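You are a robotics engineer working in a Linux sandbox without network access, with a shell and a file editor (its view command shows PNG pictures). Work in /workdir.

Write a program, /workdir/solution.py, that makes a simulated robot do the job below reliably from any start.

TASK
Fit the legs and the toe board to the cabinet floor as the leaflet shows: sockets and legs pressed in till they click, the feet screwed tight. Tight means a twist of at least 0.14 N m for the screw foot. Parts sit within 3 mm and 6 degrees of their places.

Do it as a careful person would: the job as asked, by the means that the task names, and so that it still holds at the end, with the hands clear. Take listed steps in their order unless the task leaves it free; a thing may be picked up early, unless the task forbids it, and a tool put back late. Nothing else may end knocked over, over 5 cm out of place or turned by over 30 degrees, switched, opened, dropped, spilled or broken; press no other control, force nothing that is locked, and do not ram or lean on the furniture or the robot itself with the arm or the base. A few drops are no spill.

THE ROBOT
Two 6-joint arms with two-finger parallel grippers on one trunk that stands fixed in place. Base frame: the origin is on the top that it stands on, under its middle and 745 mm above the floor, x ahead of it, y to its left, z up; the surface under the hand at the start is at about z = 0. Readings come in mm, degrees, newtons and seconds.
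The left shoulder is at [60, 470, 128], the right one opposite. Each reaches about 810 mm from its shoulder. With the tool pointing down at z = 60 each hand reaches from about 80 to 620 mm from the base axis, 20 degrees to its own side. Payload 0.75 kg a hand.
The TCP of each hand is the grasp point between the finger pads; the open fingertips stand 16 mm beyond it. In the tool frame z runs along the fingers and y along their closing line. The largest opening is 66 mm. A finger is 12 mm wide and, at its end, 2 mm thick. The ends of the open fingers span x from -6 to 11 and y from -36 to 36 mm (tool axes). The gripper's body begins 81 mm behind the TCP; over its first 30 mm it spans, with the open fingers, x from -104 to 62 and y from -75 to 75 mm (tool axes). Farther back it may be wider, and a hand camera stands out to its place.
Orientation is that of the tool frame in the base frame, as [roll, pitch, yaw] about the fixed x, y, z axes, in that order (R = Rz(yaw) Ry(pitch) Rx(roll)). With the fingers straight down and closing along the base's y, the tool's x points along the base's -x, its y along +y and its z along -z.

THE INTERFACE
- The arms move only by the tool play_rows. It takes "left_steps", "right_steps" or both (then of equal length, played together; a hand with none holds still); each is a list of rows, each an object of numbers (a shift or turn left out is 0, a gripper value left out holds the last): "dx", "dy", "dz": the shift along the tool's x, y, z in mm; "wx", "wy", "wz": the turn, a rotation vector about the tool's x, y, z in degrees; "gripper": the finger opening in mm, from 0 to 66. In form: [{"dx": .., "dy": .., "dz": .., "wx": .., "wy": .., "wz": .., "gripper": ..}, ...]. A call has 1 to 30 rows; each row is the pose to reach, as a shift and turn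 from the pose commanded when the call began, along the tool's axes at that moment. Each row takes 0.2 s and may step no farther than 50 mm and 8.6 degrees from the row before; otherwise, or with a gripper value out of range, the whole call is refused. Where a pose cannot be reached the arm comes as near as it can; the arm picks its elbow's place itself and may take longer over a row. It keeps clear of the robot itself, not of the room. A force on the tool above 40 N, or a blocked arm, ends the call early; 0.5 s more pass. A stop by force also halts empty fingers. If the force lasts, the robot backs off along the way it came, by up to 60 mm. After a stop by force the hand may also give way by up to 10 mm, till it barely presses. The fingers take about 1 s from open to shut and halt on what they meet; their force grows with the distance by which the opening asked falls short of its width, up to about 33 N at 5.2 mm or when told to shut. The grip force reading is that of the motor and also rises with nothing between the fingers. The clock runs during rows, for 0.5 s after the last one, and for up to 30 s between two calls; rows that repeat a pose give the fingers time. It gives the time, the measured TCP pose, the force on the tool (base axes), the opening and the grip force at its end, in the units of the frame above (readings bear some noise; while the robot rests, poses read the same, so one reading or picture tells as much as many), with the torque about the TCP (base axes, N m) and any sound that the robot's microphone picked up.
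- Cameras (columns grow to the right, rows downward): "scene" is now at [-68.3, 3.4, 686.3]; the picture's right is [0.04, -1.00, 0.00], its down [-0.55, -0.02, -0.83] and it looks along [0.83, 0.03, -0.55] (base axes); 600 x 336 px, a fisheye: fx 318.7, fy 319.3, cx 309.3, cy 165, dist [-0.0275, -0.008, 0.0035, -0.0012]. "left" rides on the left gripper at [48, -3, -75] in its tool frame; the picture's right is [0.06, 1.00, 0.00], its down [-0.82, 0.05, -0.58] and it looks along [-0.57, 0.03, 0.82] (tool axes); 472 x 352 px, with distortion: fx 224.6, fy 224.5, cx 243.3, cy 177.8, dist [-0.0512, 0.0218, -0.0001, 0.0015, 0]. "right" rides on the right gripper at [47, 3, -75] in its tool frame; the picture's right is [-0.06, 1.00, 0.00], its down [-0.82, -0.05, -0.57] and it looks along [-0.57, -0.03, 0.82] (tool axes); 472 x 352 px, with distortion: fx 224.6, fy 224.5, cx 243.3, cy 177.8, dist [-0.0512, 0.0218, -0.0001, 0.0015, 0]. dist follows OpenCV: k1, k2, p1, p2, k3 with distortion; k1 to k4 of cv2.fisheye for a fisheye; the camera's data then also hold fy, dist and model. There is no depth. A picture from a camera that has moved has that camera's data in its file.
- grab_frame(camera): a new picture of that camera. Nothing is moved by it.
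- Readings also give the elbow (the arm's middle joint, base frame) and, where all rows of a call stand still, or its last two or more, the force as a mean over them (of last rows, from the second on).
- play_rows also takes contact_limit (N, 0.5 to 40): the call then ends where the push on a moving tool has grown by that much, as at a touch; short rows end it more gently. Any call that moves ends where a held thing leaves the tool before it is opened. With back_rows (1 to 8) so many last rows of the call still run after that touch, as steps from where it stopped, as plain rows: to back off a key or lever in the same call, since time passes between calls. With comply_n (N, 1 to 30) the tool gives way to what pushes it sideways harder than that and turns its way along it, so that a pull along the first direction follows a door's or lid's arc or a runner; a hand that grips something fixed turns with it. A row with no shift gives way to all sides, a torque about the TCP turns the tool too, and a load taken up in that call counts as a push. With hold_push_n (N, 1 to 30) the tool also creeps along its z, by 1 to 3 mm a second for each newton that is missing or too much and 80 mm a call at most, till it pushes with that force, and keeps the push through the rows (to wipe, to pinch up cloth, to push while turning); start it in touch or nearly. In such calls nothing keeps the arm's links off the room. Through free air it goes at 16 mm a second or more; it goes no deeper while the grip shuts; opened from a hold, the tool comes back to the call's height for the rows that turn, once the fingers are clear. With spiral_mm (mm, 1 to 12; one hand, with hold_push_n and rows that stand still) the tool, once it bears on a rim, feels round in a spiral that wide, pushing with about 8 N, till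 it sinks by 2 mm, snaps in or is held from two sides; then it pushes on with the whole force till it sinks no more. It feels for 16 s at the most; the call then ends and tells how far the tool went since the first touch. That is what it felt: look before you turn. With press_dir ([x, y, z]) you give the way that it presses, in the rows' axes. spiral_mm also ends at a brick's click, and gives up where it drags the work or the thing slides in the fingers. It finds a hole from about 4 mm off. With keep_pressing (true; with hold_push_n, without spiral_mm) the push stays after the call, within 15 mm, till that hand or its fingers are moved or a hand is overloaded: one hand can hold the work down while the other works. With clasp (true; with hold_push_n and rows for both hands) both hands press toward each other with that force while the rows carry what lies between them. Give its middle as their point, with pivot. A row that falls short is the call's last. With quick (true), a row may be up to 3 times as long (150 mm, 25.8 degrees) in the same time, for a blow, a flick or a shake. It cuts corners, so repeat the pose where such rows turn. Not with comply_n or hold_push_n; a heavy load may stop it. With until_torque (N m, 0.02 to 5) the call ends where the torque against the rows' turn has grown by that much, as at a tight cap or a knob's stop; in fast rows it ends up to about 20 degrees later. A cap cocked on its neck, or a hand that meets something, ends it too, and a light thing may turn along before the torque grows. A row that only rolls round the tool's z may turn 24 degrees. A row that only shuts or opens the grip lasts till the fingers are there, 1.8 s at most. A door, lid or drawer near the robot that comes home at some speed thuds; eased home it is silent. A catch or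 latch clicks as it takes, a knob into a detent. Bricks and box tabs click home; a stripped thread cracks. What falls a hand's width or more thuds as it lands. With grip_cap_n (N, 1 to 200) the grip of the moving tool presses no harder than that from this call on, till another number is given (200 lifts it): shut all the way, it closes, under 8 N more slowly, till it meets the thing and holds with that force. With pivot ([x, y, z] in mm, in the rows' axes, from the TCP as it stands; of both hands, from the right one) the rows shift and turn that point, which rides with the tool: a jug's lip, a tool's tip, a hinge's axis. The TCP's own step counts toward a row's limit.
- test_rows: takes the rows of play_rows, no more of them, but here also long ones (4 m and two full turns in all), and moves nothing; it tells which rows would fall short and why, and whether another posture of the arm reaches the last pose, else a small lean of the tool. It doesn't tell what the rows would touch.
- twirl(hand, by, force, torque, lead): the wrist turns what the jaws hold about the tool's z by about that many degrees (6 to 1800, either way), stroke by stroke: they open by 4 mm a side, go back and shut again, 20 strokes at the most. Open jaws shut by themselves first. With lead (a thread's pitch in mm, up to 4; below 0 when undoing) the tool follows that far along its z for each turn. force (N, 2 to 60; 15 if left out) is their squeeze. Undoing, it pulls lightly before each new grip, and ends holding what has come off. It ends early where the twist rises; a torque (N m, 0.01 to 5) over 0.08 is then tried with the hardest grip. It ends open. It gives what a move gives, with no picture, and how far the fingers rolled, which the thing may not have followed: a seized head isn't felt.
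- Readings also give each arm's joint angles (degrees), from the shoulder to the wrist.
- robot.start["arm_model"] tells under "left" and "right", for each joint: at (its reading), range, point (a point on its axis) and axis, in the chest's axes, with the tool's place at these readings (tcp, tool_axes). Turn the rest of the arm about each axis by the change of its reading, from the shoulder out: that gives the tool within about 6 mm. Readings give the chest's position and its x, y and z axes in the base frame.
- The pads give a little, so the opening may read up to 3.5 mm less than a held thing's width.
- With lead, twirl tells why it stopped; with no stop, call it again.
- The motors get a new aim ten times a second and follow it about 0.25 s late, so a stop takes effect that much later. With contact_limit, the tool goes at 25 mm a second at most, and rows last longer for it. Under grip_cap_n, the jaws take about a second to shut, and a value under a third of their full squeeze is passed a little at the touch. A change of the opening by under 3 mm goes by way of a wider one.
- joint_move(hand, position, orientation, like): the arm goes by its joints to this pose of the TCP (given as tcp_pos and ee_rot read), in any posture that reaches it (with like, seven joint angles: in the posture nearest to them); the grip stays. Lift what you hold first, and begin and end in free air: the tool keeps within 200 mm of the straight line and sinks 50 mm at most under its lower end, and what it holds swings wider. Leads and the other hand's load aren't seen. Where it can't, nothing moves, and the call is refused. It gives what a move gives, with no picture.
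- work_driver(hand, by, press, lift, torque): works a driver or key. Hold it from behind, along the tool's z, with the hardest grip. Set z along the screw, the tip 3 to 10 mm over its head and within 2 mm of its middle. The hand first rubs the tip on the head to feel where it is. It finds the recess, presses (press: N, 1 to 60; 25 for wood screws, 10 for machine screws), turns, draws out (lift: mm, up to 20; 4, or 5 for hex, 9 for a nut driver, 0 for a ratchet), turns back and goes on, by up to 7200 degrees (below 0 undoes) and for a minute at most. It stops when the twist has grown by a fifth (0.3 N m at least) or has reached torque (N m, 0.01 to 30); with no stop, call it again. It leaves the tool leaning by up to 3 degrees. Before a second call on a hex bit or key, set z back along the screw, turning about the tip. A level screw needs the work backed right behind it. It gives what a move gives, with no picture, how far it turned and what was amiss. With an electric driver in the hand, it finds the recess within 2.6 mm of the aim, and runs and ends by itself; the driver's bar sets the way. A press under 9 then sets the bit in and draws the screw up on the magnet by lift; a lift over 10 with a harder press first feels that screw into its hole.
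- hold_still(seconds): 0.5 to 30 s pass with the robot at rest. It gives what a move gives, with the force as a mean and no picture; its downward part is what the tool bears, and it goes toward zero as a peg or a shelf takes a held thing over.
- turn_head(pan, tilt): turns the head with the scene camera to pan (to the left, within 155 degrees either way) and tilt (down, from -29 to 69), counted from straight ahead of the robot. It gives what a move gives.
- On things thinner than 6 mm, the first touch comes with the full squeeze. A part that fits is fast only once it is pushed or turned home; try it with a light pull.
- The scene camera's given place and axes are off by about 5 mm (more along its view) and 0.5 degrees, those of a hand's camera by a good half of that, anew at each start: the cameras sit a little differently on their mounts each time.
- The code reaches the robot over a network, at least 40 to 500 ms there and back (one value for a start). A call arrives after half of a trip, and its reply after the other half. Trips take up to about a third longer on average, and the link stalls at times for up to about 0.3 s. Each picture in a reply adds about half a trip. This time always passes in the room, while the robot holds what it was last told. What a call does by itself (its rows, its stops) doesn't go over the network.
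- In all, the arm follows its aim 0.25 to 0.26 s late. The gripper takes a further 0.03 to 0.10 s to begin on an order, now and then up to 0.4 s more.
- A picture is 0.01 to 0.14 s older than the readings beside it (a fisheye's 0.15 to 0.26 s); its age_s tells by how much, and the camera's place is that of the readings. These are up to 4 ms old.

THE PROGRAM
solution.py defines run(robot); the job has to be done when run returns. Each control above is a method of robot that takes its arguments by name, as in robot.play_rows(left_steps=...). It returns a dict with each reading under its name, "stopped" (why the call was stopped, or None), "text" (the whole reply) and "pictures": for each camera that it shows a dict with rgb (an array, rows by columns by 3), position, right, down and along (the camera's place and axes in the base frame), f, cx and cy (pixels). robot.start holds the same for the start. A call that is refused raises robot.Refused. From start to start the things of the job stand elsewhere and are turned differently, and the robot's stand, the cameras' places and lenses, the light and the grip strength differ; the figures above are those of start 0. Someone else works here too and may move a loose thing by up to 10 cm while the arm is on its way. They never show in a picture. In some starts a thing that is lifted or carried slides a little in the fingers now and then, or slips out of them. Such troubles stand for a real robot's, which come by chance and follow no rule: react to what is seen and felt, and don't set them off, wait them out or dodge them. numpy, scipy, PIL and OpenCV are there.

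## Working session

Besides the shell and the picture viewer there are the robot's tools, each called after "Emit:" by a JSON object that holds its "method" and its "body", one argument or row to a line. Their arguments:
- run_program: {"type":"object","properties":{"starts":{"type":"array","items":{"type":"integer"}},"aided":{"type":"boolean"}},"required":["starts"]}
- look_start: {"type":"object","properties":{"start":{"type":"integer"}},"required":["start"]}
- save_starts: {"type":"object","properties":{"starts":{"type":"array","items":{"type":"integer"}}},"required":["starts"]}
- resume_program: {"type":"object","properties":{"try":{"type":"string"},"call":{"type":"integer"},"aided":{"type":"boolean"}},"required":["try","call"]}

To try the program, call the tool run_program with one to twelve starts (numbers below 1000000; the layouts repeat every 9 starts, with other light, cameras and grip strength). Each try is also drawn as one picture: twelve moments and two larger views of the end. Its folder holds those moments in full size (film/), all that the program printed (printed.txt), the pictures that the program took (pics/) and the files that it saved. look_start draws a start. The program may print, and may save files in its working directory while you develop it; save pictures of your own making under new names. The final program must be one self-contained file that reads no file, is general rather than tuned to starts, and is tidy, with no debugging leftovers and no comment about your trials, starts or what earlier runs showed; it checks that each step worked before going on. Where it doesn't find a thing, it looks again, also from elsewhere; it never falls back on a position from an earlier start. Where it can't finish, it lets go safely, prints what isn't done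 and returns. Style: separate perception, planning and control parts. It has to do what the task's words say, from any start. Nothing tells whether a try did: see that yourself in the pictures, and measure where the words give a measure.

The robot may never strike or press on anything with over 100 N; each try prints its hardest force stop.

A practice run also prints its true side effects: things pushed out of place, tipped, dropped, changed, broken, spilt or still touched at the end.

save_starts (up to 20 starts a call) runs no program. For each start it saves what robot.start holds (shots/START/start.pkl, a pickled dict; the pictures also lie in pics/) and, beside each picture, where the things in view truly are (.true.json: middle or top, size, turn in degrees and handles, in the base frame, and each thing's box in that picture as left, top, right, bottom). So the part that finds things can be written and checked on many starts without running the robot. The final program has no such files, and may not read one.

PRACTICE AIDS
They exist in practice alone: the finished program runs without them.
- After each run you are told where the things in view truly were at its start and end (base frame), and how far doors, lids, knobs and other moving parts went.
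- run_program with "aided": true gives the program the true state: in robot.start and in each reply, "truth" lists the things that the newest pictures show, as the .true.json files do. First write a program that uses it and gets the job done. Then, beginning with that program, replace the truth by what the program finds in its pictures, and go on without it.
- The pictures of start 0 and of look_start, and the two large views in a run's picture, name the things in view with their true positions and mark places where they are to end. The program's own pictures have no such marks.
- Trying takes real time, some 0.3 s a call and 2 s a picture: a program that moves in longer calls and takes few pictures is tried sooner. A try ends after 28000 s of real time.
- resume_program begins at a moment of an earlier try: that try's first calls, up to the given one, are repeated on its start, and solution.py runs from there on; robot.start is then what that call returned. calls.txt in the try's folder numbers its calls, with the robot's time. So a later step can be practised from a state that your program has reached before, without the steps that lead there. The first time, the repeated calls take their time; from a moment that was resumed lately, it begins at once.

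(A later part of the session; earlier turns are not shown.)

Emit:
{"method": "run_program", "body": {
  "starts": [0,1,2,3,4,6],
  "aided": true
}}

```text
start 0: the program ran to its end; ended at 380 s after 205 calls; force stops 0; side effects: none; picture: runs/010_start0/film.png
truly, at the start (base frame, mm): toe clip middle [439.0, -150.0, 31.0], turned 90.0 degrees; toe clip middle [439.0, -235.0, 31.0], turned 90.0 degrees; short toe board middle [520.0, 435.0, 52.0], turned 180.0 degrees; leg socket middle [635.0, -150.0, 33.0], turned 90.0 degrees; cabinet leg middle [637.0, 280.0, 46.0], turned 90.0 degrees; screw foot middle [637.0, 358.0, 32.0], turned 90.0 degrees; leg socket middle [550.0, -150.0, 33.0], turned 90.0 degrees; cabinet leg middle [559.0, 280.0, 46.0], turned 90.0 degrees; screw foot middle [559.0, 358.0, 32.0], turned 90.0 degrees; leg socket middle [635.0, -235.0, 33.0], turned 90.0 degrees; cabinet leg middle [481.0, 280.0, 46.0], turned 90.0 degrees; screw foot middle [481.0, 358.0, 32.0], turned 90.0 degrees; leg socket middle [550.0, -235.0, 33.0], turned 90.0 degrees; cabinet leg middle [403.0, 280.0, 46.0], turned 90.0 degrees; screw foot middle [403.0, 358.0, 32.0], turned 90.0 degrees; legs leaflet middle [174.0, 25.0, 133.0], turned 90.0 degrees
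truly, at the end (base frame, mm): toe clip middle [439.0, -150.0, 31.0], turned 90.0 degrees; toe clip middle [439.0, -235.0, 31.0], turned 90.0 degrees; short toe board middle [520.0, 435.0, 52.0], turned 180.0 degrees; leg socket middle [635.0, -150.0, 33.0], turned 90.0 degrees; cabinet leg middle [637.0, 280.0, 46.0], turned 90.0 degrees; screw foot middle [637.0, 358.0, 32.0], turned 90.0 degrees; leg socket middle [475.0, -35.0, 38.0], turned 101.0 degrees; cabinet leg middle [559.0, 280.0, 46.0], turned 90.0 degrees; screw foot middle [559.0, 358.0, 32.0], turned 90.0 degrees; leg socket middle [635.0, -235.0, 33.0], turned 90.0 degrees; cabinet leg middle [481.0, 280.0, 46.0], turned 90.0 degrees; leg socket middle [550.0, -235.0, 33.0], turned 90.0 degrees; cabinet leg middle [475.0, -35.0, 68.0], turned 67.0 degrees; screw foot middle [475.0, -35.0, 109.0], turned 170.0 degrees; cabinet floor panel middle [520.0, 70.0, 21.0], turned 90.0 degrees; legs jig board middle [520.0, 70.0, 21.0], turned 90.0 degrees
19 41.  ] [  0.56 555.  ] at [475.15 -36.   125.14] lean [ 0.25 -0.33] ([475.0, -35.0, 109.0], [92.0, 126.0], 172.0, 0)
stroke 10 [476.01 -34.32 124.53] 0.0 [-0.09, -0.21, 0.13] [-10.1  11.   -1.6] []
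stroke 11 [476.17 -35.09 124.49] 0.0 [-0.07, -0.22, 0.11] [-12.1  10.4  -2. ] []
   [148] held [-1.06 -0.57 -0.57 -0.37  0.13  0.21] sup [ 0.16 42.  ] [  0.54 554.  ] at [475.86 -35.82 125.04] lean [-0.41 -0.25] ([475.0, -35.0, 109.0], [92.0, 126.0], 172.0, 0)
stroke 12 [475.62 -35.32 124.58] 0.0 [-0.11, -0.18, 0.12] [-11.1  10.1  -2.1] []
stroke 13 [475.87 -35.17 124.53] 0.0 [-0.03, -0.22, 0.06] [-11.6  11.   -2.2] []
   [157] held [-1.13 -0.29 -0.33 -0.01  0.14 -0.04] sup [ 0.17 42.  ] [  0.56 557.  ] at [476.03 -35.79 125.06] lean [-0.3  -0.23] ([475.0, -35.0, 109.0], [92.0, 126.0], 172.0, 0)
stroke 14 [475.83 -34.13 124.33] 0.0 [-0.09, -0.18, 0.08] [-10.9  10.1  -1.1] []
stroke 15 [476.18 -35.54 124.24] 0.0 [-0.08, -0.22, 0.13] [-10.7   9.5  -1.9] []
   [166] held [-0.75 -0.47 -0.21  0.23  0.07 -0.27] sup [ 0.2 41. ] [  0.57 552.  ] at [475.82 -36.02 124.7 ] lean [ 0.2  -0.01] ([475.0, -35.0, 109.0], [92.0, 125.0], 171.0, 0)
stroke 16 [475.39 -35.65 124.6 ] 0.0 [-0.08, -0.2, 0.1] [-10.9  11.8  -1.7] []
stroke 17 [475.48 -35.64 124.29] 0.7 [-0.06, -0.22, 0.09] [-11.9  11.   -1.7] []
   [175] held [-0.82  0.12 -0.16 -0.02  0.11 -0.07] sup [ 0.15 40.  ] [  0.56 551.  ] at [475.88 -36.13 124.73] lean [-0.07 -0.06] ([475.0, -35.0, 109.0], [92.0, 125.0], 171.0, 0)
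stroke 18 [475.26 -34.81 124.73] 0.0 [-0.08, -0.19, 0.1] [-10.4  10.2  -1.6] []
stroke 19 [475.3  -35.25 124.51] 0.7 [-0.08, -0.22, 0.09] [-12.   11.9  -2.1] []
   [184] held [-0.98 -0.17 -0.67  0.22  0.24 -0.33] sup [ 0.18 41.  ] [  0.56 555.  ] at [475.32 -35.63 125.1 ] lean [ 0.18 -0.15] ([475.0, -35.0, 109.0], [92.0, 125.0], 171.0, 0)
stroke 20 [475.31 -35.92 124.44] 0.7 [-0.08, -0.2, 0.11] [-11.5  10.5  -2.3] []
stroke 21 [475.89 -35.3  124.68] 0.0 [-0.1, -0.2, 0.06] [-10.2  10.9  -1.6] []
   [193] held [-1.13 -0.3  -0.28 -0.28 -0.07  0.15] sup [ 0.16 42.  ] [  0.56 558.  ] at [475.92 -36.04 125.06] lean [-0.47 -0.05] ([475.0, -35.0, 109.0], [92.0, 126.0], 171.0, 0)
stroke 22 [475.95 -35.43 124.46] 0.0 [-0.04, -0.19, 0.08] [-11.  11.  -2.] []
stroke 23 [476.32 -35.69 124.51] 0.0 [-0.05, -0.21, 0.1] [-11.   10.6  -2.4] []
   [202] held [-0.93 -0.77 -0.32 -0.24 -0.07  0.08] sup [ 0.2 41. ] [  0.57 547.  ] at [475.91 -36.33 124.86] lean [-0.47 -0.06] ([475.0, -35.0, 109.0], [92.0, 126.0], 170.0, 0)

start 1: the program ran to its end; ended at 237 s after 148 calls; force stops 0; side effects: none; picture: runs/010_start1/film.png
truly, at the start (base frame, mm): toe clip middle [439.0, -150.0, 31.0], turned 90.0 degrees; toe clip middle [439.0, -235.0, 31.0], turned 90.0 degrees; short toe board middle [520.0, 435.0, 52.0], turned 180.0 degrees; leg socket middle [635.0, -150.0, 33.0], turned 90.0 degrees; cabinet leg middle [637.0, 280.0, 46.0], turned 90.0 degrees; screw foot middle [637.0, 358.0, 32.0], turned 90.0 degrees; leg socket middle [550.0, -150.0, 33.0], turned 90.0 degrees; cabinet leg middle [559.0, 280.0, 46.0], turned 90.0 degrees; screw foot middle [559.0, 358.0, 32.0], turned 90.0 degrees; leg socket middle [635.0, -235.0, 33.0], turned 90.0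 degrees; cabinet leg middle [481.0, 280.0, 46.0], turned 90.0 degrees; screw foot middle [481.0, 358.0, 32.0], turned 90.0 degrees; leg socket middle [550.0, -235.0, 33.0], turned 90.0 degrees; cabinet leg middle [403.0, 280.0, 46.0], turned 90.0 degrees; screw foot middle [403.0, 358.0, 32.0], turned 90.0 degrees; legs leaflet middle [176.0, 58.0, 133.0], turned 93.0 degrees
truly, at the end (base frame, mm): toe clip middle [439.0, -150.0, 31.0], turned 90.0 degrees; toe clip middle [439.0, -235.0, 31.0], turned 90.0 degrees; short toe board middle [520.0, 435.0, 52.0], turned 180.0 degrees; leg socket middle [635.0, -150.0, 33.0], turned 90.0 degrees; cabinet leg middle [637.0, 280.0, 46.0], turned 90.0 degrees; screw foot middle [637.0, 358.0, 32.0], turned 90.0 degrees; leg socket middle [476.0, 175.0, 38.0], turned 123.0 degrees; cabinet leg middle [559.0, 280.0, 46.0], turned 90.0 degrees; screw foot middle [559.0, 358.0, 32.0], turned 90.0 degrees; leg socket middle [635.0, -235.0, 33.0], turned 90.0 degrees; cabinet leg middle [481.0, 280.0, 46.0], turned 90.0 degrees; screw foot middle [481.0, 358.0, 32.0], turned 90.0 degrees; leg socket middle [550.0, -235.0, 33.0], turned 90.0 degrees; cabinet leg middle [476.0, 175.0, 69.0], turned 83.0 degrees; screw foot middle [477.0, 174.0, 110.0], turned -98.0 degrees; cabinet floor panel middle [520.0, 70.0, 21.0], turned 90.0 degrees
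 [476.89 174.26 114.7 ] lean [ 0.25 -1.34] [ 0.91 57.  ] ([477.0, 174.0, 110.0], [93.0, 127.0], -98.0, 1)
twirl 5 [474.33 174.05 170.6 ] 0.4 [-0.02, -0.06, 0.01] ['fingers rolled: 0.0', 'strokes: 0', 'stopped: the jaws are shut, and hold nothing']
   [132] seen foot [476.86 174.27 114.71] lean [ 0.2  -1.35] [ 0.93 57.  ] ([477.0, 174.0, 110.0], [93.0, 127.0], -98.0, 1)
twirl 6 [474.33 174.03 170.72] 0.4 [-0.03, -0.06, 0.01] ['fingers rolled: 0.0', 'strokes: 0', 'stopped: the jaws are shut, and hold nothing']
   [134] seen foot [476.9  174.26 114.77] lean [ 0.19 -1.42] [ 0.91 57.  ] ([477.0, 174.0, 110.0], [93.0, 127.0], -98.0, 1)
twirl 7 [474.26 174.03 170.84] 0.4 [0.03, -0.03, 0.0] ['fingers rolled: 0.0', 'strokes: 0', 'stopped: the jaws are shut, and hold nothing']
   [136] seen foot [476.86 174.26 114.79] lean [ 0.27 -1.44] [ 0.91 57.  ] ([477.0, 174.0, 110.0], [93.0, 127.0], -98.0, 1)
twirl 8 [474.26 174.02 170.96] 0.4 [-0.02, -0.04, -0.01] ['fingers rolled: 0.0', 'strokes: 0', 'stopped: the jaws are shut, and hold nothing']
   [138] seen foot [476.81 174.24 114.8 ] lean [ 0.33 -1.42] [ 0.91 57.  ] ([477.0, 174.0, 110.0], [93.0, 127.0], -98.0, 1)
twirl 9 [474.25 174.   170.96] 0.4 [0.0, -0.01, 0.01] ['fingers rolled: 0.0', 'strokes: 0', 'stopped: the jaws are shut, and hold nothing']
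   [140] seen foot [476.85 174.3  114.78] lean [ 0.46 -1.48] [ 0.91 57.  ] ([477.0, 174.0, 110.0], [93.0, 127.0], -98.0, 1)
twirl 10 [474.27 173.68 171.09] 0.4 [0.0, -0.01, -0.01] ['fingers rolled: 0.0', 'strokes: 0', 'stopped: the jaws are shut, and hold nothing']
   [142] seen foot [476.82 174.28 114.74] lean [ 0.38 -1.49] [ 0.89 57.  ] ([477.0, 174.0, 110.0], [93.0, 127.0], -98.0, 1)
twirl 11 [474.24 173.66 171.12] 0.4 [0.01, -0.03, 0.01] ['fingers rolled: 0.0', 'strokes: 0', 'stopped: the jaws are shut, and hold nothing']
   [144] seen foot [476.81 174.27 114.75] lean [ 0.34 -1.47] [ 0.89 57.  ] ([477.0, 174.0, 110.0], [93.0, 127.0], -98.0, 1)
twirl 12 [474.24 173.65 171.21] 0.4 [-0.02, -0.01, -0.04] ['fingers rolled: 0.0', 'strokes: 0', 'stopped: the jaws are shut, and hold nothing']
   [146] seen foot [476.8  174.26 114.7 ] lean [ 0.34 -1.47] [ 0.91 57.  ] ([477.0, 174.0, 110.0], [93.0, 127.0], -98.0, 1)
twirl 13 [474.21 173.64 171.22] 0.4 [-0.02, -0.05, 0.01] ['fingers rolled: 0.0', 'strokes: 0', 'stopped: the jaws are shut, and hold nothing']
   [148] seen foot [476.8  174.24 114.73] lean [ 0.38 -1.39] [ 0.91 57.  ] ([477.0, 174.0, 110.0], [93.0, 127.0], -98.0, 1)

start 2: the program ran to its end; ended at 154 s after 99 calls; force stops 0; side effects: legs leg3 is still touched; picture: runs/010_start2/film.png
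truly, at the start (base frame, mm): toe clip middle [439.0, -150.0, 31.0], turned 90.0 degrees; toe clip middle [439.0, -235.0, 31.0], turned 90.0 degrees; short toe board middle [520.0, 435.0, 52.0], turned 180.0 degrees; leg socket middle [635.0, -150.0, 33.0], turned 90.0 degrees; cabinet leg middle [637.0, 280.0, 46.0], turned 90.0 degrees; screw foot middle [637.0, 358.0, 32.0], turned 90.0 degrees; leg socket middle [550.0, -150.0, 33.0], turned 90.0 degrees; cabinet leg middle [559.0, 280.0, 46.0], turned 90.0 degrees; screw foot middle [559.0, 358.0, 32.0], turned 90.0 degrees; leg socket middle [635.0, -235.0, 33.0], turned 90.0 degrees; cabinet leg middle [481.0, 280.0, 46.0], turned 90.0 degrees; screw foot middle [481.0, 358.0, 32.0], turned 90.0 degrees; leg socket middle [550.0, -235.0, 33.0], turned 90.0 degrees; cabinet leg middle [403.0, 280.0, 46.0], turned 90.0 degrees; screw foot middle [403.0, 358.0, 32.0], turned 90.0 degrees; legs leaflet middle [177.0, 20.0, 133.0], turned 89.0 degrees
truly, at the end (base frame, mm): toe clip middle [439.0, -150.0, 31.0], turned 90.0 degrees; toe clip middle [439.0, -235.0, 31.0], turned 90.0 degrees; short toe board middle [520.0, 435.0, 52.0], turned 180.0 degrees; leg socket middle [605.0, -35.0, 38.0], turned 100.0 degrees; cabinet leg middle [637.0, 280.0, 46.0], turned 90.0 degrees; screw foot middle [637.0, 358.0, 32.0], turned 90.0 degrees; leg socket middle [475.0, -35.0, 38.0], turned 100.0 degrees; cabinet leg middle [559.0, 280.0, 46.0], turned 90.0 degrees; screw foot middle [559.0, 358.0, 32.0], turned 90.0 degrees; leg socket middle [635.0, -235.0, 33.0], turned 90.0 degrees; cabinet leg middle [484.0, 281.0, 46.0], turned 94.0 degrees; screw foot middle [481.0, 358.0, 32.0], turned 90.0 degrees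; leg socket middle [550.0, -235.0, 33.0], turned 90.0 degrees; cabinet leg middle [602.0, 3.0, 65.0], turned 81.0 degrees; screw foot middle [403.0, 358.0, 32.0], turned 90.0 degrees; cabinet floor panel middle [520.0, 70.0, 21.0], turned 90.0 degrees
.12] [  0.88 391.  ]
left servo [-1.31 -1.44  3.08 -0.13 -0.04 -0.3 ] fit [-0.73 -0.46 -0.37  0.   -0.05 -0.02] [  0.85 476.  ]
  mount [ 0.82 -0.14 -0.32 -0.01 -0.12 -0.05]
   [88] pre leg [402.16 280.84  11.89] lean [-0.  0.] [ 0.52 32.  ] ([403.0, 280.0, 46.0], [12.0, 80.0], 90.0, 0)
settle (3, array([-1.29,  0.59,  1.17]))
grip 31.6 33.3 [ 2.14 -0.68 -1.01 -0.    1.1  -0.78]
   [94] held [-0.21  0.09  0.64  0.08 -0.89 -0.22] sup [ 0.89 63.  ] [  0.78 621.  ] at [402.96 280.35  11.29] lean [-0.45  0.42] ([403.0, 280.0, 46.0], [12.0, 80.0], 90.0, 0)
lifted 31.6 [ 1.4  2.3 -4.3] []
   [96] held [ 0.68 -0.31 -0.96 -0.1   0.36  0.  ] sup [ 0.82 59.  ] [  0.8 702. ] at [402.83 278.74  71.57] lean [-0.11  0.08] ([404.0, 278.0, 107.0], [73.0, 141.0], 90.0, 1)
Traceback (most recent call last):
  File "solution.py", line 844, in run
    main(rec)
    ~~~~^^^^^
  File "solution.py", line 1058, in main
    leg_to(robot, L, W, leg[0], FR, 56, ((1.5, 1.5), (-2, 2), (0, 0)), z=48)
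    ~~~~~~^^^^^^^^^^^^^^^^^^^^^^^^^^^^^^^^^^^^^^^^^^^^^^^^^^^^^^^^^^^^^^^^^^
  File "solution.py", line 987, in leg_to
    H = pick(robot, a, W, l, z, tilt, opening=54); seat = hole + [0, 0, 3]; H = carry(robot, a, W, l, H, seat, 32)
                                                                                ~~~~~^^^^^^^^^^^^^^^^^^^^^^^^^^^^^
  File "solution.py", line 971, in carry
    travel(a, over(a, H, seat + [0, 0, h], daz), z=190 if th.kind != 'socket' else 130)
    ~~~~~~^^^^^^^^^^^^^^^^^^^^^^^^^^^^^^^^^^^^^^^^^^^^^^^^^^^^^^^^^^^^^^^^^^^^^^^^^^^^^
  File "solution.py", line 923, in travel
    swing_to(a, B, rest=0, **k); a.glide(goal, 20, rest=2, **k)
                                 ~~~~~~~^^^^^^^^^^^^^^^^^^^^^^^
  File "solution.py", line 751, in glide
    return self.follow(self.straight(goal, stride), **options)
           ~~~~~~~~~~~^^^^^^^^^^^^^^^^^^^^^^^^^^^^^^^^^^^^^^^^
  File "solution.py", line 725, in follow
    done = self.send(self.paced(aims) + aims[-1:] * rest, grip)
  File "solution.py", line 709, in send
    self.take(self.robot.play_rows(**{self.hand + "_steps": rows}, **options))
              ~~~~~~~~~~~~~~~~~~~~^^^^^^^^^^^^^^^^^^^^^^^^^^^^^^^^^^^^^^^^^^^
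  File "solution.py", line 803, in call
    r = f(**k)
Refused: row 1 steps farther than a row can; nothing moved

start 3: the program ran to its end; ended at 217 s after 130 calls; force stops 0; side effects: none; picture: runs/010_start3/film.png
truly, at the start (base frame, mm): toe clip middle [439.0, -150.0, 31.0], turned 90.0 degrees; toe clip middle [439.0, -235.0, 31.0], turned 90.0 degrees; short toe board middle [520.0, 435.0, 52.0], turned 180.0 degrees; leg socket middle [635.0, -150.0, 33.0], turned 90.0 degrees; cabinet leg middle [637.0, 280.0, 46.0], turned 90.0 degrees; screw foot middle [637.0, 358.0, 32.0], turned 90.0 degrees; leg socket middle [550.0, -150.0, 33.0], turned 90.0 degrees; cabinet leg middle [559.0, 280.0, 46.0], turned 90.0 degrees; screw foot middle [559.0, 358.0, 32.0], turned 90.0 degrees; leg socket middle [635.0, -235.0, 33.0], turned 90.0 degrees; cabinet leg middle [481.0, 280.0, 46.0], turned 90.0 degrees; screw foot middle [481.0, 358.0, 32.0], turned 90.0 degrees; leg socket middle [550.0, -235.0, 33.0], turned 90.0 degrees; cabinet leg middle [403.0, 280.0, 46.0], turned 90.0 degrees; screw foot middle [403.0, 358.0, 32.0], turned 90.0 degrees; legs leaflet middle [176.0, -11.0, 133.0], turned 89.0 degrees
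truly, at the end (base frame, mm): toe clip middle [459.0, -36.0, 49.0], turned 95.0 degrees; toe clip middle [439.0, -235.0, 31.0], turned 90.0 degrees; short toe board middle [520.0, 435.0, 52.0], turned 180.0 degrees; leg socket middle [635.0, -150.0, 33.0], turned 90.0 degrees; cabinet leg middle [637.0, 280.0, 46.0], turned 90.0 degrees; screw foot middle [637.0, 358.0, 32.0], turned 90.0 degrees; leg socket middle [474.0, -34.0, 38.0], turned 102.0 degrees; cabinet leg middle [559.0, 280.0, 46.0], turned 90.0 degrees; screw foot middle [559.0, 358.0, 32.0], turned 90.0 degrees; leg socket middle [635.0, -235.0, 33.0], turned 90.0 degrees; cabinet leg middle [481.0, 280.0, 46.0], turned 90.0 degrees; screw foot middle [481.0, 358.0, 32.0], turned 90.0 degrees; leg socket middle [550.0, -235.0, 33.0], turned 90.0 degrees; cabinet leg middle [475.0, -34.0, 68.0], turned 67.0 degrees; screw foot middle [403.0, 358.0, 32.0], turned 90.0 degrees; cabinet floor panel middle [520.0, 70.0, 21.0], turned 90.0 degrees
.1   0.35] -> [ 1.12 -0.45 12.26] [-5.1  5.1  0.2] []
  enter (0, 3) settle 0 [-0.82 -0.2   0.7 ] -> [ 1.7   2.27 20.78] [0.3 0.  7.3] []
  enter (0, 0) settle 4 [-0.07  0.45  1.13] -> [ 1.49 -0.92 17.85] [ 2.3 -2.4  5.4] []
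   [85] held [ 1.82 -0.02 -1.88  0.03  2.15 -0.16] sup [  0.51 128.  ] [  0.69 461.  ] at [474.92 -34.17  50.6 ] lean [ 1.16 -1.09] ([475.0, -35.0, 38.0], [19.0, 56.0], 103.0, 0)
    press 3 [ 1.   -0.9  -0.53] [ 3.  -4.4  9.7] 31.3 ['heard: snap']
    press 8 [ 0.6  -0.51 -0.6 ] [  8.4 -10.3  11.9] 31.3 []
   [88] held [ 0.74 -0.08 -0.91  0.01  0.77 -0.02] sup [  0.5 110. ] [  0.64 375.  ] at [475.18 -34.79  32.45] lean [ 0.22 -0.2 ] ([475.0, -34.0, 38.0], [19.0, 56.0], 102.0, 0)
  released [ 0.29  0.39  0.1   0.1  -0.12 -0.05] []
   [92] after leg [475.22 -34.33  32.3 ] lean [-0.   -0.39] [  0.65 115.  ] ([474.0, -34.0, 38.0], [19.0, 56.0], 102.0, 0)
   [98] pre clip [ 455.79 -150.34   38.18] lean [-0. -0.] [  0.91 142.  ] ([439.0, -150.0, 31.0], [12.0, 50.0], 90.0, 0)
settle (1, array([ 0.9 , -0.33,  0.38]))
grip 41.5 33.0 [-0.78  0.71 -0.67  0.19 -0.02  0.18]
   [102] held [-0.34  0.48  0.71  0.45 -0.55 -0.08] sup [  0.64 229.  ] [  0.65 497.  ] at [ 455.74 -148.89   37.6 ] lean [-0.76 -0.08] ([439.0, -149.0, 31.0], [12.0, 50.0], 91.0, 0)
lifted 41.5 [ 1.   2.  -6.3] []
   [104] held [ 0.   -0.03 -0.02  0.13 -0.03  0.04] sup [  0.56 267.  ] [  0.62 612.  ] at [ 454.28 -150.88   56.3 ] lean [-0.83 -0.05] ([438.0, -151.0, 50.0], [31.0, 69.0], 90.0, 0)
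   [108] held [-0.48  0.07 -0.47 -0.21 -2.42 -0.16] sup [  0.54 248.  ] [  0.67 486.  ] at [475.9  -35.78 113.53] lean [-2.31 -1.12] ([459.0, -36.0, 107.0], [87.0, 126.0], 90.0, 1)
CHECKPOINT 108 
  enter (2, 0) settle 1 [-0.31  0.21 -0.59] -> [ 1.16  1.06 37.31] [0.4 0.  2.4] []
  enter (0, 1.2) settle 3 [ 0.17 -0.75  0.61] -> [ 0.61  1.34 36.4 ] [-1.1 -1.2  5. ] []
  enter (0, 0) settle 3 [-0.03 -0.07 -0.99] -> [ 0.26  0.31 37.01] [-0.1 -1.5  2.5] []
   clip 30 [ 0.85  1.41 34.82] [-2.6 -2.4 10.1] []
   clip 20 [ 0.06  0.27 16.86] [1.1 2.2 3.6] []
   clip 10 [0.2  0.08 7.27] [0.4 1.4 4. ] []
   clip 0 [ 0.86 -0.05  1.2 ] [0.  0.6 9.5] []
   [126] held [ 0.01  0.1  -0.95 -3.58 -0.39 -3.48] sup [  0.46 188.  ] [  0.54 401.  ] at [475.47 -35.26  56.71] lean [-0.25 -1.27] ([458.0, -36.0, 51.0], [30.0, 72.0], 95.0, 3)
  released [-0.1  -0.09  0.1   0.08  0.03 -0.05] []
   [130] after clip [474.88 -35.17  56.27] lean [-0.82 -0.13] [ 0.76 65.  ] ([459.0, -36.0, 49.0], [30.0, 68.0], 95.0, 0)

start 4: the program ran to its end; ended at 23 s after 17 calls; force stops 0; side effects: none; picture: runs/010_start4/film.png
truly, at the start (base frame, mm): toe clip middle [439.0, -150.0, 31.0], turned 90.0 degrees; toe clip middle [439.0, -235.0, 31.0], turned 90.0 degrees; short toe board middle [520.0, 435.0, 52.0], turned 180.0 degrees; leg socket middle [635.0, -150.0, 33.0], turned 90.0 degrees; cabinet leg middle [637.0, 280.0, 46.0], turned 90.0 degrees; screw foot middle [637.0, 358.0, 32.0], turned 90.0 degrees; leg socket middle [550.0, -150.0, 33.0], turned 90.0 degrees; cabinet leg middle [559.0, 280.0, 46.0], turned 90.0 degrees; screw foot middle [559.0, 358.0, 32.0], turned 90.0 degrees; leg socket middle [635.0, -235.0, 33.0], turned 90.0 degrees; cabinet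 leg middle [481.0, 280.0, 46.0], turned 90.0 degrees; screw foot middle [481.0, 358.0, 32.0], turned 90.0 degrees; leg socket middle [550.0, -235.0, 33.0], turned 90.0 degrees; cabinet leg middle [403.0, 280.0, 46.0], turned 90.0 degrees; screw foot middle [403.0, 358.0, 32.0], turned 90.0 degrees; legs leaflet middle [179.0, 61.0, 133.0], turned 88.0 degrees
truly, at the end (base frame, mm): toe clip middle [439.0, -150.0, 31.0], turned 90.0 degrees; toe clip middle [439.0, -235.0, 31.0], turned 90.0 degrees; short toe board middle [520.0, 435.0, 52.0], turned 180.0 degrees; cabinet leg middle [637.0, 280.0, 46.0], turned 90.0 degrees; screw foot middle [637.0, 358.0, 32.0], turned 90.0 degrees; cabinet leg middle [559.0, 280.0, 46.0], turned 90.0 degrees; screw foot middle [559.0, 358.0, 32.0], turned 90.0 degrees; leg socket middle [635.0, -235.0, 33.0], turned 90.0 degrees; cabinet leg middle [481.0, 280.0, 46.0], turned 90.0 degrees; screw foot middle [481.0, 358.0, 32.0], turned 90.0 degrees; cabinet leg middle [403.0, 280.0, 46.0], turned 90.0 degrees; screw foot middle [403.0, 358.0, 32.0], turned 90.0 degrees; cabinet floor panel middle [520.0, 70.0, 21.0], turned 90.0 degrees; legs jig board middle [520.0, 70.0, 21.0], turned 90.0 degrees; legs leaflet middle [179.0, 61.0, 133.0], turned 88.0 degrees
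/workdir/runs/010_start4 4
right servo [-1.51 -0.6   3.5   0.14 -0.02  0.1 ] fit [2.68 1.47 0.73 0.47 0.23 1.55] [  0.79 737.  ]
  mount [-3.61 -1.09 -1.11 -0.06 -0.05  0.12]
right servo [ 2.1   0.26  1.14  0.25 -0.09 -0.27] fit [-1.11  0.78  0.2  -0.14  0.23  0.  ] [  0.82 997.  ]
right servo [-0.06  0.16  1.8   0.21 -0.12 -0.01] fit [ 0.4  -2.07  0.16 -0.53 -0.21 -0.21] [  0.79 417.  ]
right servo [ 1.04 -0.09  3.74  0.1  -0.44 -0.09] fit [-0.23 -0.43  0.05  0.05  0.01 -0.01] [  0.86 270.  ]
  mount [-3.56 -1.16 -0.96 -0.18 -0.11  0.15]
tilt 58 84 [520.77 -20.22  86.52] [ 0.23 -0.48  0.05] [1.1 1.2 3.3]
Traceback (most recent call last):
  File "solution.py", line 844, in run
    main(rec)
    ~~~~^^^^^
  File "solution.py", line 1028, in main
    g = lean(R, [520, -20, z], t); R.glide(g, 4, free=False); print('tilt', t, z, R.T[:3, 3], tw(gap(R.T, g))[3:], R.force)
                                   ~~~~~~~^^^^^^^^^^^^^^^^^^
  File "solution.py", line 751, in glide
    return self.follow(self.straight(goal, stride), **options)
                       ~~~~~~~~~~~~~^^^^^^^^^^^^^^
  File "solution.py", line 747, in straight
    raise Trouble(f"the {self.hand} arm cannot reach {goal[:3, 3].round()}")
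<run_path>.Trouble: the right arm cannot reach [520. -20.  76.]

start 6: the program ran to its end; ended at 96 s after 82 calls; force stops 0; side effects: legs leaflet is still touched; picture: runs/010_start6/film.png
truly, at the start (base frame, mm): toe clip middle [439.0, -150.0, 31.0], turned 90.0 degrees; toe clip middle [439.0, -235.0, 31.0], turned 90.0 degrees; short toe board middle [520.0, 435.0, 52.0], turned -180.0 degrees; leg socket middle [635.0, -150.0, 33.0], turned 90.0 degrees; cabinet leg middle [637.0, 280.0, 46.0], turned 90.0 degrees; screw foot middle [637.0, 358.0, 32.0], turned 90.0 degrees; leg socket middle [550.0, -150.0, 33.0], turned 90.0 degrees; cabinet leg middle [559.0, 280.0, 46.0], turned 90.0 degrees; screw foot middle [559.0, 358.0, 32.0], turned 90.0 degrees; leg socket middle [635.0, -235.0, 33.0], turned 90.0 degrees; cabinet leg middle [481.0, 280.0, 46.0], turned 90.0 degrees; screw foot middle [481.0, 358.0, 32.0], turned 90.0 degrees; leg socket middle [550.0, -235.0, 33.0], turned 90.0 degrees; cabinet leg middle [403.0, 280.0, 46.0], turned 90.0 degrees; screw foot middle [403.0, 358.0, 32.0], turned 90.0 degrees; legs leaflet middle [179.0, 187.0, 133.0], turned 88.0 degrees
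truly, at the end (base frame, mm): toe clip middle [439.0, -150.0, 31.0], turned 90.0 degrees; toe clip middle [439.0, -235.0, 31.0], turned 90.0 degrees; short toe board middle [520.0, 435.0, 52.0], turned -180.0 degrees; leg socket middle [635.0, -150.0, 33.0], turned 90.0 degrees; cabinet leg middle [637.0, 280.0, 46.0], turned 90.0 degrees; screw foot middle [637.0, 358.0, 32.0], turned 90.0 degrees; leg socket middle [550.0, -150.0, 33.0], turned 90.0 degrees; cabinet leg middle [559.0, 280.0, 46.0], turned 90.0 degrees; screw foot middle [559.0, 358.0, 32.0], turned 90.0 degrees; leg socket middle [635.0, -235.0, 33.0], turned 90.0 degrees; cabinet leg middle [481.0, 280.0, 46.0], turned 90.0 degrees; screw foot middle [481.0, 358.0, 32.0], turned 90.0 degrees; leg socket middle [550.0, -235.0, 33.0], turned 90.0 degrees; cabinet leg middle [403.0, 280.0, 46.0], turned 90.0 degrees; screw foot middle [403.0, 358.0, 32.0], turned 90.0 degrees; cabinet floor panel middle [520.0, 70.0, 21.0], turned 90.0 degrees
/workdir/runs/010_start6 6
[([179.0, 187.0, 133.0], 88.0, 0)]
-18 27 [ 0.11 -0.09 -0.31] [696.42 263.09 456.42] [-12.8   3.9  -8.3] []
-18 30 [ 0.11 -0.1  -0.06] [708.31 258.4  445.01] [-13.7   4.9  -8. ] []
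-18 33 [ 0.08 -0.17  0.17] [719.64 255.08 433.63] [-15.6   3.9  -6.8] []
-18 36 [-0.06  0.06 -0.24] [731.01 252.3  421.91] [-17.5   4.6  -7.8] []
-18 39 [-0.02 -0.43  0.54] [740.12 249.69 411.11] [-12.3   5.6  -5. ] []
-18 42 [ 0.03  0.14 -0.18] [750.54 244.37 396.52] [-17.8   4.7  -7.4] []
-18 45 [-0.03  0.01  0.08] [759.5  242.85 382.66] [-17.3   6.7  -6.9] []
-18 48 [ 0.02 -0.18  0.24] [767.16 240.76 369.38] [-14.1   5.3  -3.1] []
-18 51 [ 0.05  4.21 -5.9 ] [780.87 236.   340.23] [ 5.2 -1.4 -3.4] []
-26 27 [ 0.27 -0.15  0.35] [660.69 173.1  453.7 ] [-13.8   6.8  -8. ] []
-26 30 [-0.03 -0.17  0.22] [672.9  171.09 442.5 ] [-14.1   5.9  -7.7] []
-26 33 [-0.02  0.03 -0.2 ] [684.05 165.88 433.73] [-13.2   5.8  -6.9] []
-26 36 [-0.01  0.16 -0.2 ] [694.73 160.68 420.72] [-14.9   9.   -6.7] []
-26 39 [ 0.1   0.17 -0.48] [703.52 155.52 411.01] [-8.   4.7 -1.7] []
-26 42 [ 0.13 -0.15 -0.08] [711.09 150.77 398.35] [-10.1   4.1  -2.4] []
-26 45 [ 0.03 -0.27  0.12] [719.48 147.09 386.59] [-5.5  3.  -0.2] []
-26 48 [ 0.03 -1.5   3.25] [727.69 144.87 367.74] [-16.    8.2  -6. ] []
-34 27 [ 0.18 -0.57  1.31] [614.8  95.8 452. ] [-9.6  7.2 -6.3] []
-34 30 [-0.02  0.31  0.05] [627.22  86.96 440.33] [-14.3   8.5  -9. ] []
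-34 33 [ 0.01  0.31 -0.49] [636.31  81.22 431.7 ] [-7.3  6.  -4.8] []
-34 36 [-0.01 -0.11  0.56] [645.63  75.69 419.72] [-13.7  10.   -7.2] []
-34 39 [-0.01 -0.54  1.14] [653.53  70.77 408.43] [-15.   10.7  -8.1] []
-34 42 [-0.01  0.56 -0.83] [663.57  64.13 395.45] [-14.   10.9  -6.7] []
-34 45 [-0.    0.48 -0.56] [670.61  57.89 383.21] [ 5.9 -4.   4.3] []
-34 48 [ 0.   -0.11  0.11] [676.65  54.66 369.73] [-13.3   9.8  -5.1] []
-34 51 [ 0.03  0.12 -0.36] [682.83  49.29 357.31] [-8.3  4.9 -2. ] []
-34 54 [-0.12  0.9  -1.97] [690.32  47.37 343.91] [-2.9  2.6  1.6] []
-34 57 [-0.1   0.33 -0.03] [696.29  42.92 324.59] [ 1.1 -2.1 -0.6] []
-50 27 [-0.07  0.11 -0.82] [490.31 -42.88 457.59] [-5.8  7.2 -3.3] []
-50 30 [-0.08 -0.46  0.64] [497.9  -51.62 444.61] [-8.3 11.6 -7.2] []
-50 33 [-0.04  0.07 -0.12] [506.8 -61.7 432.3] [-10.6  13.2  -9.2] []
-50 36 [ 0.04 -0.56  0.01] [511.77 -68.15 427.86] [-16.5  17.8  -8.1] []
-50 39 [-0.31 -1.86  1.46] [518.38 -71.09 422.19] [-5.2  6.6 -5.1] []
```

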